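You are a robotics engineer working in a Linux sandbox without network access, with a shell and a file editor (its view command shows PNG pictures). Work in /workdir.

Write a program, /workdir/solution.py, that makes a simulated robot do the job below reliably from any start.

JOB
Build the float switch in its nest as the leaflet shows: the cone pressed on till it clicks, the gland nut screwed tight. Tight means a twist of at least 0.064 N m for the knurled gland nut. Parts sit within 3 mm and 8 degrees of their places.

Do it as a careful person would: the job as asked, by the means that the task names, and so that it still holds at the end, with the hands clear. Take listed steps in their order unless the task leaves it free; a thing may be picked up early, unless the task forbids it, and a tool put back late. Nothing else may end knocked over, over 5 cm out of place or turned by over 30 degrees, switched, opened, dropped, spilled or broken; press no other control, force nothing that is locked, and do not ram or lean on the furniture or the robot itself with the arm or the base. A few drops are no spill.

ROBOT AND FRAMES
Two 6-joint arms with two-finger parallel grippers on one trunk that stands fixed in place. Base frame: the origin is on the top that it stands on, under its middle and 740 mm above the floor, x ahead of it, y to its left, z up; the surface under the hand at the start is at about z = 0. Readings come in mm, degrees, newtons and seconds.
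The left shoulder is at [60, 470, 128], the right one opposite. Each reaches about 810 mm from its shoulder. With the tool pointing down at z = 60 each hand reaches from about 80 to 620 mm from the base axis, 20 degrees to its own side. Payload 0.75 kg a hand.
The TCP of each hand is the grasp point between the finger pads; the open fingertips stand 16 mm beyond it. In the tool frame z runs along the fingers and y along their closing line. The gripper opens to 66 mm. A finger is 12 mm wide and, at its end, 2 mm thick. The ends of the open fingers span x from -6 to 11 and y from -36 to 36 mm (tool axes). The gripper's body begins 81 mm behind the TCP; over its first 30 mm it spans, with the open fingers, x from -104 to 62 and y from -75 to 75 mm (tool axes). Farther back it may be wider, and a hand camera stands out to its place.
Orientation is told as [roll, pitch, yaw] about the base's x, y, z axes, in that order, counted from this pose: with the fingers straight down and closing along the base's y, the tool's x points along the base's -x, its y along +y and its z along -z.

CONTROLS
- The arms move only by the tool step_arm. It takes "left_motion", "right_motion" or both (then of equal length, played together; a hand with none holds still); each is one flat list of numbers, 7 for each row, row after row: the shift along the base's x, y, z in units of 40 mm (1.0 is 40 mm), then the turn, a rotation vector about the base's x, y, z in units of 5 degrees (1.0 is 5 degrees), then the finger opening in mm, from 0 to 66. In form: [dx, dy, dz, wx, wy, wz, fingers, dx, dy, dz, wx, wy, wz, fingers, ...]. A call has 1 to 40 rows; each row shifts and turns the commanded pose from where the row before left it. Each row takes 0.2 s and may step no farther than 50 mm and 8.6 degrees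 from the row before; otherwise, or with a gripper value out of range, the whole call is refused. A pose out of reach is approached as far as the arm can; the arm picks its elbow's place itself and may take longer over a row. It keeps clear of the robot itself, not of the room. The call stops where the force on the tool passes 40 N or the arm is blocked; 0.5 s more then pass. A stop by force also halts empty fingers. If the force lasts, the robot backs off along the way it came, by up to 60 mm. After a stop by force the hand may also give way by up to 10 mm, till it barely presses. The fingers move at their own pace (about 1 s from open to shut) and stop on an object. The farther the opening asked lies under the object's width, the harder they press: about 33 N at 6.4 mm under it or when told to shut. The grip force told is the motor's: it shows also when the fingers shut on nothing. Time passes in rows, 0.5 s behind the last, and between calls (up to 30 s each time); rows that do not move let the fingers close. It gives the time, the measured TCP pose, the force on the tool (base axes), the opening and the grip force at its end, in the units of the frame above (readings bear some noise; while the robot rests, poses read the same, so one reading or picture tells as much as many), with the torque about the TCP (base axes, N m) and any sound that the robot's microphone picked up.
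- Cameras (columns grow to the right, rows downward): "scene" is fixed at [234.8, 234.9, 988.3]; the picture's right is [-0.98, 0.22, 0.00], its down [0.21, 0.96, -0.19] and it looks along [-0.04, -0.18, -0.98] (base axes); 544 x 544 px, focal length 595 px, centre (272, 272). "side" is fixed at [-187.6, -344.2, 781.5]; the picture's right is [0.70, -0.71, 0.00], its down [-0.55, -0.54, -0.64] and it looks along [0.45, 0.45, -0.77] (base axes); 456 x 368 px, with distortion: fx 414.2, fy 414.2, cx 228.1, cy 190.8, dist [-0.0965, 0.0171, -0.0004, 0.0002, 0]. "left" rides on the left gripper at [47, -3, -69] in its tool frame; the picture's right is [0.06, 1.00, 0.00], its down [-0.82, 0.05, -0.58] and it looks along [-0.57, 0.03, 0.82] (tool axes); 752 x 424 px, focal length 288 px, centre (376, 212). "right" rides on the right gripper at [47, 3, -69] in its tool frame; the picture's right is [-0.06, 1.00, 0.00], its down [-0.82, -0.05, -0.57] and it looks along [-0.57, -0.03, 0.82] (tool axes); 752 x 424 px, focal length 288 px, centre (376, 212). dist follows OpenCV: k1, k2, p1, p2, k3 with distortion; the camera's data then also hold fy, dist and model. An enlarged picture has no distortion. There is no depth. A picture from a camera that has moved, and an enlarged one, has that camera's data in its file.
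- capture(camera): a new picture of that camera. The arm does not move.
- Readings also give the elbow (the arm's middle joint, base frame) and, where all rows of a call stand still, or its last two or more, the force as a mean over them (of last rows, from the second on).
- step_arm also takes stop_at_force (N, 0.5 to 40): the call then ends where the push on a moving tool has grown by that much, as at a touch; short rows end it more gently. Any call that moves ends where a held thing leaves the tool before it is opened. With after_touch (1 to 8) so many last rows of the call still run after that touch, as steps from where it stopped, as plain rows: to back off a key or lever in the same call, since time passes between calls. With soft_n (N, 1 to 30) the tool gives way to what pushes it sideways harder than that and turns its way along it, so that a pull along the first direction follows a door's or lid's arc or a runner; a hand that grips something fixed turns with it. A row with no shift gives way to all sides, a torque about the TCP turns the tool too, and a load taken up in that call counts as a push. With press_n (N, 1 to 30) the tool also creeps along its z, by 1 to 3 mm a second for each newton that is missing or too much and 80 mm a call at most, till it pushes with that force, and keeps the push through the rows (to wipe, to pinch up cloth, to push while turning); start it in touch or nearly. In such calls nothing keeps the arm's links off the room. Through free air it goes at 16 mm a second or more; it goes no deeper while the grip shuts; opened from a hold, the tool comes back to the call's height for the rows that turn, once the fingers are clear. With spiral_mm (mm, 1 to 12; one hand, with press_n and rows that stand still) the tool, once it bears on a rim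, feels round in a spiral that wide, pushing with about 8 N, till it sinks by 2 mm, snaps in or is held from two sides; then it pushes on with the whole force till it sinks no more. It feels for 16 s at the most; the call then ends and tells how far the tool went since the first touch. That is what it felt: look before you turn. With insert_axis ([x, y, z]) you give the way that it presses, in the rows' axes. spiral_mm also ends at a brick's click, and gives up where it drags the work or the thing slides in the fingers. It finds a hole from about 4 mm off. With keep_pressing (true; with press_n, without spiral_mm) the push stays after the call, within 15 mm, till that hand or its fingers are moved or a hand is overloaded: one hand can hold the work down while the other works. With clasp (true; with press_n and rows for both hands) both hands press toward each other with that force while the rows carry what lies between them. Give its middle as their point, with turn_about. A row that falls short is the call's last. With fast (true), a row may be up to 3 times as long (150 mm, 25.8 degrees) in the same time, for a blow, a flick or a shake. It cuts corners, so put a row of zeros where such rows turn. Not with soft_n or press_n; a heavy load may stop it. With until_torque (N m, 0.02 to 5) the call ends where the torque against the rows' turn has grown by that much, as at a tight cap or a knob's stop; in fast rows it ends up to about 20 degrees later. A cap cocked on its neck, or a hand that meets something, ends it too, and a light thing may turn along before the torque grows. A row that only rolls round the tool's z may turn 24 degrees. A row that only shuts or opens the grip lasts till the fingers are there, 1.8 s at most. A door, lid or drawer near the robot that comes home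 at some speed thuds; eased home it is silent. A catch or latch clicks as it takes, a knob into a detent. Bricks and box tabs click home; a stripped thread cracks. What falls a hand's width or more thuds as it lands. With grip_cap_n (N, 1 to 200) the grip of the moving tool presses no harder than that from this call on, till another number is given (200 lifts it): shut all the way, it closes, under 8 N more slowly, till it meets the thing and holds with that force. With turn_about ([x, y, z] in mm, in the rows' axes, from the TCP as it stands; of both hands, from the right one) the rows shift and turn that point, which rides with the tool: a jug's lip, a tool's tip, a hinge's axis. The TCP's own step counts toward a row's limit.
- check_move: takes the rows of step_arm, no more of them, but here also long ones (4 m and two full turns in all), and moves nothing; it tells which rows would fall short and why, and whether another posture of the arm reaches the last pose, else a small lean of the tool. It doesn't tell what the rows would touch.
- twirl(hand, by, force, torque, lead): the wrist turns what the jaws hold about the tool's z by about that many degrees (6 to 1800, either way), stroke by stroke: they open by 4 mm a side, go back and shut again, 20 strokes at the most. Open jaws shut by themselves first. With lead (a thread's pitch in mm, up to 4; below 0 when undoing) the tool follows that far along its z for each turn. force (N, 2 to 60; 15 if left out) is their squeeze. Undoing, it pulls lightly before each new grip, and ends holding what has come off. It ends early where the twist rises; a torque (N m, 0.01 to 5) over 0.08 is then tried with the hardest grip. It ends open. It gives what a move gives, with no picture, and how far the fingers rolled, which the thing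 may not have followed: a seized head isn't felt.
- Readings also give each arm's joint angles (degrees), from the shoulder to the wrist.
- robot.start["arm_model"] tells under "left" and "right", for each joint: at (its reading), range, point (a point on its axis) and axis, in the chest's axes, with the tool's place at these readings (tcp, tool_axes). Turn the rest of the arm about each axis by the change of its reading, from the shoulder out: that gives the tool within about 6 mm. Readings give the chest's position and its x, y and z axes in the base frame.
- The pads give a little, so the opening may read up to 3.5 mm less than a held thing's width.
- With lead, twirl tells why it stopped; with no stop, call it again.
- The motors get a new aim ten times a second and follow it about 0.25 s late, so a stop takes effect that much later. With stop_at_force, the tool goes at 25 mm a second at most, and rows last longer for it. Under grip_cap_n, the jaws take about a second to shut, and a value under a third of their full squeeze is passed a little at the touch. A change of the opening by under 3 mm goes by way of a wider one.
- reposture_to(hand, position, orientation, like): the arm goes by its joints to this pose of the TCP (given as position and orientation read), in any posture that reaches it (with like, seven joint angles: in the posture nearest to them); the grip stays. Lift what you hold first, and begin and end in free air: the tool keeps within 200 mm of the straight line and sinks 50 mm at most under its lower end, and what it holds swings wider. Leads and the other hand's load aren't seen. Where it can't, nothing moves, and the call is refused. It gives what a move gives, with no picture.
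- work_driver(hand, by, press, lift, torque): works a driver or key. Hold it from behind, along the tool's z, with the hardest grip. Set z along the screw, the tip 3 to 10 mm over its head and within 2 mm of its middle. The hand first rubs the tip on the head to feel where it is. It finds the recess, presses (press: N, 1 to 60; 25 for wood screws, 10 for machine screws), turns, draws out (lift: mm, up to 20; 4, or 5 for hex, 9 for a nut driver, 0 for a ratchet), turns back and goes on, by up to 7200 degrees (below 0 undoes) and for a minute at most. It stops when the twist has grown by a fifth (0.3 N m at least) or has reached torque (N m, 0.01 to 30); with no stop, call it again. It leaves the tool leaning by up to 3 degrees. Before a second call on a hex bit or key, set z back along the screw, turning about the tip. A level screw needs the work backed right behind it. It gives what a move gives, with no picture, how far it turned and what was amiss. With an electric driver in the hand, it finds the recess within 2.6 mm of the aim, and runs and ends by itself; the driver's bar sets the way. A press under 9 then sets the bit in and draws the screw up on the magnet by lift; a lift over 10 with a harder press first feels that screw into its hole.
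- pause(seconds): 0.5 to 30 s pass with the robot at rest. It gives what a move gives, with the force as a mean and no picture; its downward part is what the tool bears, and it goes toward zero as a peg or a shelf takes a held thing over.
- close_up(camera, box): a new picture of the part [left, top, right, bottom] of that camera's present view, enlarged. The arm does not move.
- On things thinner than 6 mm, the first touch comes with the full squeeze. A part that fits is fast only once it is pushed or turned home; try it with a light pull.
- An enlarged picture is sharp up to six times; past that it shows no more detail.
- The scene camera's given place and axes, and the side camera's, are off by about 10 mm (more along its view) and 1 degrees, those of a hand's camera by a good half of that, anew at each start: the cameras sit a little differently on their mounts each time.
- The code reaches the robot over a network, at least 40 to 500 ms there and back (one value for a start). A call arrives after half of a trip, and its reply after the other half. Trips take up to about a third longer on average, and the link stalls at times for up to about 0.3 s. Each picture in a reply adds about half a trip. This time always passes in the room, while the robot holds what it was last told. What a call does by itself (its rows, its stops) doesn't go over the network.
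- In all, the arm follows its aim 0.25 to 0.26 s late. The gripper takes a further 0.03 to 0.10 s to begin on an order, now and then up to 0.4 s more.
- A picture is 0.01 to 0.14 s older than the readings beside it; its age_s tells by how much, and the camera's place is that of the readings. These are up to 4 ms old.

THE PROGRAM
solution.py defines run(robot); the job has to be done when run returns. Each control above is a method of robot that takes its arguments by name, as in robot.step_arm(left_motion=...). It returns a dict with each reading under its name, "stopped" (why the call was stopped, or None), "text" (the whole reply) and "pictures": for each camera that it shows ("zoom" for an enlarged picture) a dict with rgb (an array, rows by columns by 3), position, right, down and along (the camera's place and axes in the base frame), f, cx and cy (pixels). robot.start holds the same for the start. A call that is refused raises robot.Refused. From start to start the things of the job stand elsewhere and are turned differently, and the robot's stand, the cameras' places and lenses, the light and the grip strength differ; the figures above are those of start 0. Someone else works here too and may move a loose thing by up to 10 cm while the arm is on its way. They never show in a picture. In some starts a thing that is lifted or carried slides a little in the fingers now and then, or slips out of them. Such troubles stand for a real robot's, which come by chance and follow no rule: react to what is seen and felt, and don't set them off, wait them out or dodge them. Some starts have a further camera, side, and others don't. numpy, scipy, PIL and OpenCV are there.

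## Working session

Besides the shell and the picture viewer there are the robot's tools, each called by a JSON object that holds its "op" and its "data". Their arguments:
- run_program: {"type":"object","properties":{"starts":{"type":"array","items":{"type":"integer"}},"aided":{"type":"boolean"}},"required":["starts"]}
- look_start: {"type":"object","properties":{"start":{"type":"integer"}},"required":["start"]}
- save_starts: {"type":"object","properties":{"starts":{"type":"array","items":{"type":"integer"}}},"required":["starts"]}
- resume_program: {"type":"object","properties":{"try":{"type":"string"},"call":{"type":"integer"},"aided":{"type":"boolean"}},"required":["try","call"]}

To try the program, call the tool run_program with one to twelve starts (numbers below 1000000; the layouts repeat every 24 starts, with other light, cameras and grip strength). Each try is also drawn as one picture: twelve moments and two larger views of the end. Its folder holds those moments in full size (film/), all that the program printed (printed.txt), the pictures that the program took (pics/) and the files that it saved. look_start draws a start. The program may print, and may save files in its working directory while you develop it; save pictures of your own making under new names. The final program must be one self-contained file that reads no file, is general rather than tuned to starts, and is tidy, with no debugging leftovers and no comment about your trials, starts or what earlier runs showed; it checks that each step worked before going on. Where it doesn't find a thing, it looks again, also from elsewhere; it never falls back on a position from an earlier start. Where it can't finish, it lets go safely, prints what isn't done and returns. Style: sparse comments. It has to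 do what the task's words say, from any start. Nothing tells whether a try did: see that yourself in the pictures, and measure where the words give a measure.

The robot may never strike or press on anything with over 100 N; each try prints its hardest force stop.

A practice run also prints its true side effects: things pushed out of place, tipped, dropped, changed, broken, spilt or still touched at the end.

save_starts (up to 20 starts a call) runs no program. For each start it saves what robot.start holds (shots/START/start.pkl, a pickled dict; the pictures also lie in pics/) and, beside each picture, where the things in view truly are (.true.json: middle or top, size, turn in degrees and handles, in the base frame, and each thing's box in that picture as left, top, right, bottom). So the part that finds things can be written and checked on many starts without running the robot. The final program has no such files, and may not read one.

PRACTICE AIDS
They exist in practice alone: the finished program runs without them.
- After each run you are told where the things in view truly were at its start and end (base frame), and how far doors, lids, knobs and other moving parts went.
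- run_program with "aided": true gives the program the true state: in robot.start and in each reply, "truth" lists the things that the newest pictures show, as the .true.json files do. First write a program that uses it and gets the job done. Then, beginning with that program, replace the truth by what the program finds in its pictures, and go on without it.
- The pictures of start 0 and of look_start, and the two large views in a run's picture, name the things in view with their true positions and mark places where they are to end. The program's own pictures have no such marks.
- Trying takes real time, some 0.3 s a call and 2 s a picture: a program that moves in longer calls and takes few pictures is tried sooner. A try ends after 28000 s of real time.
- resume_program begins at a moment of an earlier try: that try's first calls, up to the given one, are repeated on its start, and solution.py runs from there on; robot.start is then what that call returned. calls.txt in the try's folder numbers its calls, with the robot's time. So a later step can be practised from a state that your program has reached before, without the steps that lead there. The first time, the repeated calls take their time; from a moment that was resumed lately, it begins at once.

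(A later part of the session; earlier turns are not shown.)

```bash
cd /workdir; ls dev; wc -l dev/[a-h]_*.py; ls runs | tail -20; grep -n TRIAL runs/037_start8/log.txt
```

```text
a_geom.py
b_models.py
build.py
c_fit.py
d_room.py
e1.py
e2.py
e3.py
e4.py
e5.py
e6.py
e_arm.py
ed.py
f_calibrate.py
fits23.pkl
g_bench.py
h_job.py
kin.py
lg.sh
lib.py
log_nest23.pkl
log_parts23.pkl
n1.py
n2.py
n3.py
n4.py
n5.py
n6.py
n7.py
n8.py
n9.py
n_base.py
n_lib.py
nl.py
nt.sh
obs23.pkl
play.pkl
play.py
t1.py
t10.py
t11.py
t12.py
t13.py
t14.py
t15.py
t16.py
t17.py
t18.py
t19.py
t2.py
t20.py
t21.py
t22.py
t3.py
t4.py
t5.py
t6.py
t7.py
t8.py
t9.py
u.py
vs.py
x_base.py
z_debug.py
  210 dev/a_geom.py
   49 dev/b_models.py
  263 dev/c_fit.py
  166 dev/d_room.py
  161 dev/e_arm.py
   80 dev/f_calibrate.py
  274 dev/g_bench.py
  503 dev/h_job.py
 1706 total
026_start20
027_start15
028_start15
029_start15
030_start15
031_start15
032_start15
033_start19
033_start2
033_start5
033_start7
034_start0
034_start1
034_start3
034_start6
034_start8
034_start9
035_start0
036_start8
037_start8
1:TRIAL 1.2 0 0
22:TRIAL -1.2 0 0
52:TRIAL 0 1.3 0
```

```bash
cd /workdir; cat dev/h_job.py
```

```text
# ---------------------------------------------------------------- the job

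YAWS = np.arange(36) * 10 * DEG
LEANS = np.array([0, 12, -12, 24, -24, 34, -34]) * DEG
PITCH = 1.5
FREE_TURN, FULL_TURN = 2135 * DEG, 2175 * DEG  # the fingers' turn till the nut bears, and till it is hard down
CREEP = 15 * DEG  # the float turns along in its nest by about this much meanwhile
SNUG, TIGHT = 0.075, 0.11  # N m


def grip_pose(name, place, yaw, lean):
    tips = PARTS[name].tips + 4 * abs(math.sin(lean))
    return pointing_down(place.p + UP * tips, yaw, lean) @ Pose((0 if name == "nut" else -1.5, 0, -16))


class Job:
    def __init__(self, robot):
        self.bench = Bench(robot)
        self.practised, self.tried, self.done = set(), [], []
        self.arm = self.bench.arms["left"]
        self.carried = None
        self.turned = 0.0
        self.steps = [("finding the parts", self.begin), ("clearing the nest", self.clear_nest),
                      *((f"fitting the {part.title}", partial(self.add, name)) for name, part in PARTS.items()),
                      ("tightening the gland nut", self.tighten)]

    # -- getting to know the bench

    def begin(self):
        bench = self.bench
        bench.sight_mast()
        bench.sight_leaflet()
        for arm in bench.arms.values():
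            bench.sight_fingers(arm, bench.pictures[arm.side])
        bench.survey(["nest", *PARTS])
        if bench.missing("nest"):
            raise Failed("the nest isn't to be seen")
        for arm in sorted(bench.arms.values(), key=lambda a: norm(a.linkage.shoulder - bench.place("nest").p)):
            self.practise(arm, "nest")

    def take(self, arm):
        """Gives the bench to one arm."""
        self.bench.park(self.bench.other(arm))
        self.arm = arm

    def practise(self, arm, name):
        """Looks at a thing from three sides, which shows the errors of this arm's joints and camera."""
        bench, taken, seen = self.bench, [], 0
        for far in (140, 105, 105, 170, 130, 200):
            poses = [pointing_down(bench.place(name).p + UP * 10, yaw, lean) @ Pose((0.3 * far - 28, 0, -far))
                     for yaw in YAWS for lean in LEANS]
            stances = np.array([arm.linkage.stance(pose) for pose in poses])
            clear = bench.room(arm, alone=True).clearance(stances)
            novelty = np.min([abs(wrap(stances[:, 3] - s[3])) + 2 * abs(stances[:, 4] - s[4]) for s in taken] or [0], 0)
            merit = np.minimum(clear, 35 if seen else 60) + 12 * np.minimum(novelty, 2) - 20 * abs(stances[:, 4])
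            merit[clear < (15 if seen else 25)] = -np.inf
            k = np.argmax(merit)
            if np.isinf(merit[k]):
                continue
            self.take(arm)
            bench.travel(arm, poses[k], comfort=50 if seen else 70)
            if not taken:
                bench.sight_fingers(arm)
            taken.append(stances[k])
            seen += bool(bench.sight(arm.side, name, 3))
            if seen == 3:
                self.practised.add(arm.side)
                bench.sight_leaflet()
                return

    # -- choosing a grip

    def clearances(self, arm, name, poses, rises, without):
        """The least clearance of each pose on its way straight up."""
        room = self.bench.room(arm, PARTS[name].opening, (None, None), without, alone=True)
        stances = np.array([arm.linkage.stance(pose) for pose in poses])
        return np.min([room.clearance(stances + [0, 0, rise, 0, 0]) for rise in rises], 0)

    def pick_clearances(self, arm, name, place, lean):
        poses = [grip_pose(name, place, yaw, lean) for yaw in YAWS]
        if name not in self.bench.built:
            return self.clearances(arm, name, poses, (0, 12, 25, 50), [name])
        off_centre = place.p - self.bench.place("nest").p
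        beside = np.array([36 - 5 * abs(off_centre[:2] @ pose.R[:2, 1]) for pose in poses])
        return np.minimum(self.clearances(arm, name, poses, (0, 12, 25, 50), ["nest", *self.bench.built]), beside)

    def seat(self, name):
        return self.bench.place("nest") @ upright(UP * PARTS[name].seat, CREEP)

    def hover(self, name):
        """How far over its seat a part clears what is built."""
        return max([20] + [PARTS[n].seat + PARTS[n].height for n in self.done]) + 20 - PARTS[name].seat

    def fit_clearances(self, arm, name, poses):
        rise = self.hover(name)
        return self.clearances(arm, name, poses, (0, rise / 2, rise), ["nest", *self.bench.built])

    def sweep(self, arm):
        """The widest run of rolls, first and last, in which a hand can turn the nut."""
        rolls = np.arange(155, -156, -10) * DEG
        bearing = arm.linkage.stance(self.seat("nut"))[0]
        poses = [grip_pose("nut", self.seat("nut"), bearing + roll, 0) for roll in rolls]
        runs, count = ndimage.label(self.fit_clearances(arm, "nut", poses) > 12)
        rolls = max([rolls[:1]] + [rolls[runs == k + 1] for k in range(count)], key=len)
        return rolls[0], rolls[-1]

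    def choose(self, name, place, to_fit=True):
        """The grip (arm, yaw, lean) that leaves most room at the part and at the nest, and that room."""
        options = []
        for arm in self.bench.arms.values():
            stretch = max(arm.linkage.stance(self.seat(name))[1] - 460, 0) / 15 * to_fit
            for lean in LEANS[:1 if to_fit and name in ("cone", "nut") else None]:
                room = pick = self.pick_clearances(arm, name, place, lean)
                if to_fit and pick.max() > -50:
                    there = self.fit_clearances(arm, name, [grip_pose(name, self.seat(name), y, lean) for y in YAWS])
                    steps = round((self.seat(name).yaw - place.yaw) / (10 * DEG))
                    turned = np.maximum(np.roll(there, -steps), np.roll(there, 18 - steps))
                    room = np.minimum(pick, turned if name == "carrier" else there.max())
                merit = np.minimum(room, 30) + 0.05 * pick - 30 * abs(lean) + 2 * (arm is self.arm) - stretch
                for tried in self.tried:
                    if tried[0] is arm:
                        merit = merit - 12 * np.exp(-(wrap(YAWS - tried[1]) / 0.6) ** 2)
                k = np.argmax(merit)
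                options.append((merit[k], room[k], (arm, YAWS[k], lean)))
        _, room, grip = max(options, key=lambda option: option[0])
        return grip, room

    # -- picking up and setting down

    def pick(self, name, to_fit=True):
        """Picks a part up. Tells whether the grip will also do at the nest."""
        bench, part = self.bench, PARTS[name]
        while True:
            if bench.missing(name):
                bench.survey([name])
            if bench.missing(name):
                raise Failed(f"the {part.title} isn't to be seen")
            planned = bench.place(name)
            (arm, yaw, lean), room = self.choose(name, planned, to_fit)
            if to_fit and room < 6:
                return self.pick(name, False)
            if room < 0:
                raise Failed(f"no hand gets at the {part.title}")
            if arm.side in self.practised:
                break
            self.practise(arm, name)
            if arm.side not in self.practised:
                raise Failed(f"the {arm.side} hand's camera doesn't make out the {part.title}")
        self.take(arm)
        self.tried.append((arm, yaw))
        arm.opening = part.opening
        over = part.height - part.tips
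        bench.travel(arm, grip_pose(name, planned, yaw, lean).shifted(UP * max(over + 28, 62 - part.tips)))
        place = self.look_at(arm, name, 20)
        if norm((place.p - planned.p)[:2]) > 20:
            raise Failed(f"the {part.title} has been moved")
        arm.settle(grip_pose(name, place, yaw, lean).shifted(UP * (over + 7)), 2.0, slop=3)
        place = self.look_at(arm, name, 4)
        goal = grip_pose(name, place, yaw, lean)
        arm.settle(goal.shifted(UP * (over + 4)), 1.2, slop=6)
        arm.straight(goal.shifted(UP), 6)
        arm.settle(goal, 0.9)
        arm.set_fingers(0)
        hold = arm.pose.inv() @ upright(place.p, place.yaw)
        arm.held, arm.hold = name, hold.shifted([0, -hold(UP * part.tips)[1], 0])
        bench.loose.pop(name, None)
        bench.built.pop(name, None)
        self.check_hold(arm)
        arm.straight(arm.pose.shifted(UP * 25), 8)
        self.check_hold(arm)
        return to_fit

    def look_at(self, arm, name, margin):
        place = self.bench.sight(arm.side, name, margin)
        if not place:
            self.bench.loose.pop(name, None)
            raise Failed(f"the {PARTS[name].title} isn't where it was")
        return place

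    def check_hold(self, arm):
        part = PARTS[arm.held]
        if not part.width - 5 < arm.gap < part.width + 2:
            arm.held = None
            raise Failed(f"the {part.title} isn't in the fingers")

    def feel_hold(self, arm, view=None):
        """Measures how the part lies in the fingers."""
        name, part = arm.held, PARTS[arm.held]
        self.check_hold(arm)
        if name == "ball":
            return
        view = view or self.bench.view(arm.side, (arm.pose @ arm.hold)(cube(UP * part.height / 2, part.radius + 15)))
        tool, seen = arm.pose, view.camera
        hiders = [(solids, tool.inv() @ pose) for solids, pose in self.bench.hiders(arm.side, name, tool.p)]
        view.camera = tool.inv() @ seen
        found = refit(view, SHAPES[name], arm.hold, [1.5, 0.7, 1.5, 0.008, 0.012, 0.02], [5, 1, 5, 0.015, 0.12, 0.06], hiders)
        view.camera = seen
        if found.support > 0.3:
            arm.hold = found.pose

    def let_go(self, arm):
        part = PARTS[arm.held]
        arm.set_fingers(part.width + 4.5)
        arm.held = None
        arm.straight(arm.pose.shifted(UP * (part.height - part.tips + 20)), 6)

    def set_down(self, arm):
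        """Stands the held part on the mat, where it can be picked up for the nest."""
        bench, name, options = self.bench, arm.held, []
        self.feel_hold(arm)
        for spot in bench.free_spots(PARTS[name].radius + 15):
            poses = [upright(spot, yaw) @ arm.hold.inv() for yaw in YAWS]
            clear = np.minimum(self.clearances(arm, name, poses, (0, 25, 50), []), 40)
            if clear.max() > 5:
                rolls = np.array([arm.linkage.stance(pose)[3] for pose in poses])
                yaw = YAWS[np.argmax(clear - abs(rolls - arm.stance[3]))]
                options.append((min(clear.max(), self.choose(name, upright(spot, yaw))[1]), upright(spot, yaw)))
                if options[-1][0] > 25 - len(options) / 3:
                    break
        if not options:
            raise Failed(f"there is no room to set the {PARTS[name].title} down")
        place = max(options, key=lambda option: option[0])[1]
        bench.travel(arm, place.shifted(UP * 25) @ arm.hold.inv())
        self.feel_hold(arm)
        arm.settle(place.shifted(UP * 5) @ arm.hold.inv(), 3.0, slop=4)
        arm.straight(place.shifted(-UP * 1.5) @ arm.hold.inv(), 2)
        self.check_hold(arm)
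        felt = Fit(upright((arm.pose @ arm.hold).p * [1, 1, 0], place.yaw), information=np.diag([0.3, 0.3, 0, 0, 0, 300]))
        bench.enter(arm.side, name, bench.calibration.camera(arm.side), felt, True)
        self.let_go(arm)
        self.look_at(arm, name, 12)

    # -- fitting

    def landmark(self, arm, view, name, target):
        """Gives a part's seat as this arm sees it, going by the nearest thing under it that shows well."""
        bench = self.bench
        shift = target.p - self.seat(name).p
        for mark in (n for n in dict.fromkeys([PARTS[name].onto, "cup", "nest"]) if n == "nest" or n in self.done):
            place = bench.place(mark)
            found = fit(view, SHAPES[mark], place.shifted(shift), [2.5, 2.5, 0.9, 0.005, 0.005, 0.01],
                        bench.hiders(arm.side, mark, place.p), 80)
            if found.support > 0.35 and found.count > 60:
                level = min(PARTS[name].mouth - place.p[2], 20 if mark == "nest" else PARTS[mark].height)
                x, y, _ = found.pose(UP * level)
                return Pose((x, y, PARTS[name].seat + 0.85 * (found.pose.p - place.p)[2]), target.R)

    def take_aim(self, arm, target):
        """Looks at the held part and at what it goes into."""
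        name, part = arm.held, PARTS[arm.held]
        foot = (arm.pose @ arm.hold).p
        around = np.vstack([cube(foot + UP * part.height / 2, np.array([part.radius + 6] * 2 + [part.height / 2])),
                            cube(target.p * [1, 1, 0] + UP * 15, np.array([50, 50, 8]))])
        view = self.bench.view(arm.side, around)
        self.feel_hold(arm, view)
        target = self.landmark(arm, view, name, target)
        if not target:
            raise Failed(f"the seat of the {part.title} doesn't show")
        return target

    def bring(self, arm):
        """Carries the held part over its seat. Gives the seat's pose."""
        name, seat = arm.held, self.seat(arm.held)
        yaws = seat.yaw + np.array([0, math.pi]) if name == "carrier" else YAWS
        poses = [upright(seat.p, yaw) @ arm.hold.inv() for yaw in yaws]
        rolls = np.array([arm.linkage.stance(pose)[3] for pose in poses])
        clear = self.fit_clearances(arm, name, poses)
        if clear.max() < 2:
            raise Failed(f"this grip on the {PARTS[name].title} won't do at the nest")
        merit = np.minimum(clear, 45) - 2 * abs(rolls - arm.stance[3]) - 100 * (clear < 2)
        target = upright(seat.p, yaws[np.argmax(merit)])
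        self.bench.travel(arm, target.shifted(UP * self.hover(name)) @ arm.hold.inv())
        return self.take_aim(arm, target)

    def line_up(self, arm, target):
        """Holds the part just over the mouth of its seat, upright and centred."""
        name, part = arm.held, PARTS[arm.held]
        above = UP * (part.mouth - part.seat + 3.5)
        if self.hover(name) > above[2] + 15:
            arm.settle(target.shifted(UP * self.hover(name)) @ arm.hold.inv(), 1.5, arm.hold.p, 4)
        for tolerance in (1.0, 0.5, 0.5):
            arm.settle(target.shifted(above) @ arm.hold.inv(), tolerance, arm.hold.p, 2)
            before = target.p - arm.hold.p
            target = self.take_aim(arm, target)
            if norm(target.p - arm.hold.p - before) < 1.5:
                break
        arm.settle(target.shifted(above) @ arm.hold.inv(), 0.8 if name == "ball" else 0.45, arm.hold.p, 2.5)
        return target

    def insert(self, arm, target):
        """Lowers the part into its seat. The ball, and the gasket, which wedges easily, only go into its mouth."""
        name, part = arm.held, PARTS[arm.held]
        depth = {"ball": 2, "gasket": 4, "carrier": 5.5, "nut": 1}.get(name, part.mouth - part.seat)
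        mouth = target.shifted(UP * (part.mouth - part.seat))

        def short():
            return (arm.pose @ arm.hold).p[2] - mouth.p[2] + depth

        entry = mouth.p - UP * (3 if name == "gasket" else 1.5)
        for _ in range(4):
            arm.nudge(entry - (arm.pose @ arm.hold).p, 1.5)
            miss = entry - (arm.pose @ arm.hold).p
            if norm(miss[:2]) < 1.0 and miss[2] > -0.8:
                break
        if name not in ("ball", "gasket"):
            arm.straight(mouth.shifted(-UP * (depth + 1)) @ arm.hold.inv(), 2.5)
            for force in {"cone": (12, 22), "nut": (4,)}.get(name, (3, 8)):
                if arm.heard if name == "cone" else short() < 1.0:
                    break
                arm.bear(force)
        if arm.strain.any():
            arm.bear(0)
        self.feel_hold(arm)
        return arm.heard if name == "cone" else short() < 2.8 and tilt_of((arm.pose @ arm.hold).R) < 5 * DEG

    def fit_in(self, arm):
        name, part = arm.held, PARTS[arm.held]
        self.carried, arm.heard = name, False
        target = self.bring(arm)
        for _ in range(3):
            target = self.line_up(arm, target)
            if self.insert(arm, target):
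                break
            arm.straight(target.shifted(UP * (part.mouth - part.seat + 6)) @ arm.hold.inv(), 4)
            target = self.take_aim(arm, target)
        else:
            raise Failed(f"the {part.title} doesn't go home")
        self.let_go(arm)
        if not self.inspect(arm, name):
            raise Failed(f"the {part.title} doesn't sit in its place")

    def overlook(self, arm, name):
        """Takes the hand's camera over a part's seat, and then over it from other sides. Gives the pictures."""
        part, taken = PARTS[name], []
        top = self.bench.place("nest").p + UP * max(part.seat + part.height, part.mouth)
        poses = [pointing_down(top, yaw) @ Pose((-24, 0, -62)) for yaw in YAWS]
        stances = np.array([arm.linkage.stance(pose) for pose in poses])
        for _ in range(3):
            clear = self.bench.room(arm).clearance(stances)
            wish = np.min([abs(stances[:, 3] - roll) for roll in taken], 0) if taken else -abs(stances[:, 3] - arm.stance[3])
            k = np.argmax(np.where(clear > 20, np.minimum(wish, 1.5), clear - 100))
            taken.append(stances[k, 3])
            self.bench.travel(arm, poses[k])
            yield self.bench.view(arm.side, cube(top / [1, 1, 2], np.array([50, 50, top[2] / 2])))

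    def inspect(self, arm, name):
        """Tells whether a part sits in its place. One that lies askew there is noted as such."""
        bench, part = self.bench, PARTS[name]
        for view in self.overlook(arm, name):
            bench.built[name] = due = upright(UP * (part.seat + (self.nut_rise() if name == "nut" else 0)), CREEP)
            place = bench.place(name)
            seat = self.landmark(arm, view, name, self.seat(name))
            del bench.built[name]
            if not seat:
                continue
            place = place.shifted(seat.p - self.seat(name).p)
            if name == "ball":
                ring = np.array([(math.cos(a), math.sin(a), 0) for a in YAWS])
                inner, rim = (np.median(view.sample(view.project(place.p + points)[None])[..., 1])
                              for points in (ring * 3 + UP * 19, ring * 12 + UP * (part.mouth - part.seat)))
                found = Fit(place, float(inner > 0.3 * rim))
            else:
                found = refit(view, SHAPES[name], place, [1, 1, 1.2, 0.01, 0.01, 0.05], [3, 3, 6, 0.08, 0.08, 0.1],
                              bench.hiders(arm.side, name, place.p))
            if found.support > 0.33:
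                home = norm(found.pose.p - place.p) < 2.8 and tilt_of(found.pose.R) < 6 * DEG
                square = name != "carrier" or abs(wrap(found.pose.yaw - place.yaw, math.pi)) < 3.5 * DEG
                if home and square and (name != "cone" or arm.heard):
                    bench.built[name] = due
                    return True
                bench.built[name] = due @ place.inv() @ found.pose
        return False

    # -- the nut

    def nut_rise(self):
        return PITCH * max(FREE_TURN - self.turned, 0) / (2 * math.pi)

    def grip_nut(self, arm, seat, aside=0.0):
        """Grips the nut with the hand rolled back as far as there is room."""
        first = self.sweep(arm)[0]
        if first - arm.stance[3] > 5 * DEG:
            arm.roll(arm.stance[3] - first)
        goal = grip_pose("nut", seat.shifted(UP * self.nut_rise()), arm.linkage.stance(seat)[0] + first, 0)
        arm.settle(goal @ Pose((0, aside, 0)), 1.0)
        arm.set_fingers(0)
        if abs(arm.gap - PARTS["nut"].width + 1) > 3:
            raise Failed("the gland nut isn't in the fingers")

    def turn_nut(self, arm, angle, pace, torque, push=0.28):
        """Tells whether the torque stopped the turn. The push, a share of the squeeze, holds the float in its nest."""
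        before = arm.stance[3]
        arm.bear(push * arm.squeeze)
        free = arm.roll(max(min(angle, before - self.sweep(arm)[1]), 3 * DEG), pace, until_torque=torque)
        self.turned += before - arm.stance[3]
        return not free

    def free_nut(self, arm):
        arm.bear(0)
        arm.set_fingers(PARTS["nut"].opening)

    def wind(self, arm, seat, goal, torque, push=0.28):
        stalls = 0
        while self.turned < goal - 8 * DEG and stalls < 2:
            self.grip_nut(arm, seat)
            stalls = stalls + 1 if self.turn_nut(arm, goal - self.turned, 21 * DEG, torque, push) else 0
            self.free_nut(arm)

    def pull_tight(self, arm, seat):
        """Turns in small steps till the twist has shown twice. Gripped off centre, the float leans and holds best."""
        stalls = signs = 0
        for _ in range(8):
            self.grip_nut(arm, seat, 5.5)
            lowest = arm.pose.p[2] - 3.5
            for _ in range(8):
                stalled = self.turn_nut(arm, 6.5 * DEG, 3.3 * DEG, TIGHT)
                stalls, signs = stalls + stalled, signs + (stalled or arm.twist > TIGHT + 0.025)
                tight = stalls > 1 or signs > 1 and self.turned > FULL_TURN - 3 * DEG
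                if tight or arm.pose.p[2] < lowest:
                    break
            self.free_nut(arm)
            if tight:
                return
        raise Failed("the gland nut doesn't get tight")

    def tighten(self):
        bench = self.bench
        arm = max(bench.arms.values(), key=lambda a: np.subtract(*self.sweep(a)) * (1.6 if a is self.arm else 1))
        self.take(arm)
        arm.opening = PARTS["nut"].opening
        yaw = arm.linkage.stance(self.seat("nut"))[0] + self.sweep(arm)[0]
        above = grip_pose("nut", self.seat("nut").shifted(UP * (self.nut_rise() + 30)), yaw, 0)
        bench.travel(arm, above)
        seat = self.landmark(arm, bench.view(arm.side, cube(above.p * [1, 1, 0.4], 55)), "nut", self.seat("nut"))
        if not seat:
            raise Failed("the cone doesn't show")
        arm.settle(grip_pose("nut", seat.shifted(UP * (self.nut_rise() + 18)), yaw, 0), 1.2, slop=4)
        self.wind(arm, seat, FREE_TURN, SNUG)
        self.pull_tight(arm, seat)
        # A float that has turned along too far is turned on till the carrier in it lies square again.
        halves = math.ceil((self.turned - FULL_TURN - 7 * DEG) / math.pi)
        if halves > 0:
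            self.wind(arm, seat, FULL_TURN + halves * math.pi, 2 * TIGHT, 0)
        arm.straight(arm.pose.shifted(UP * 35), 6)
        if self.nut_rise() > 0.7 or not self.inspect(arm, "nut"):
            raise Failed("the gland nut binds before it is down on the cone")

    # -- the steps

    def back_off(self):
        """After a mishap: lifts the hand clear, and sets down what it holds."""
        arm = self.arm
        if not arm.held:
            arm.set_fingers(max(arm.opening, min(arm.gap + 8, 66)))
        if arm.pose.p[2] < 150:
            arm.straight(arm.pose.shifted(UP * min(160 - arm.pose.p[2], 50)), 6)
        if arm.held:
            self.set_down(arm)

    def attempt(self, step):
        """Does a step, and after a mishap does it again."""
        self.tried = []
        for again in range(5):
            try:
                if again:
                    self.back_off()
                return step()
            except Failed as mishap:
                print(f"Mishap: {mishap}. Trying again.")
        self.back_off()
        step()

    def clear_nest(self):
        if "ball" in self.bench.built:
            self.pick("ball", False)
            self.set_down(self.arm)

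    def add(self, name):
        if not (self.carried == name and self.bench.missing(name) and self.inspect(self.arm, name)):
            self.carried = None
            if not self.pick(name):
                self.set_down(self.arm)
                self.pick(name)
            self.fit_in(self.arm)
        self.done.append(name)

    def run(self):
        while self.steps:
            try:
                self.attempt(self.steps[0][1])
            except (Failed, self.bench.robot.Refused) as mishap:
                print(f"Giving up: {mishap}. Not done: {', '.join(title for title, _ in self.steps)}.")
                break
            self.steps.pop(0)
        for withdraw in [self.back_off] * bool(self.steps) + [partial(self.bench.park, self.arm)]:
            try:
                withdraw()
            except (Failed, self.bench.robot.Refused) as mishap:
                print(f"The hand isn't clear: {mishap}.")


def run(robot):
    Job(robot).run()
```

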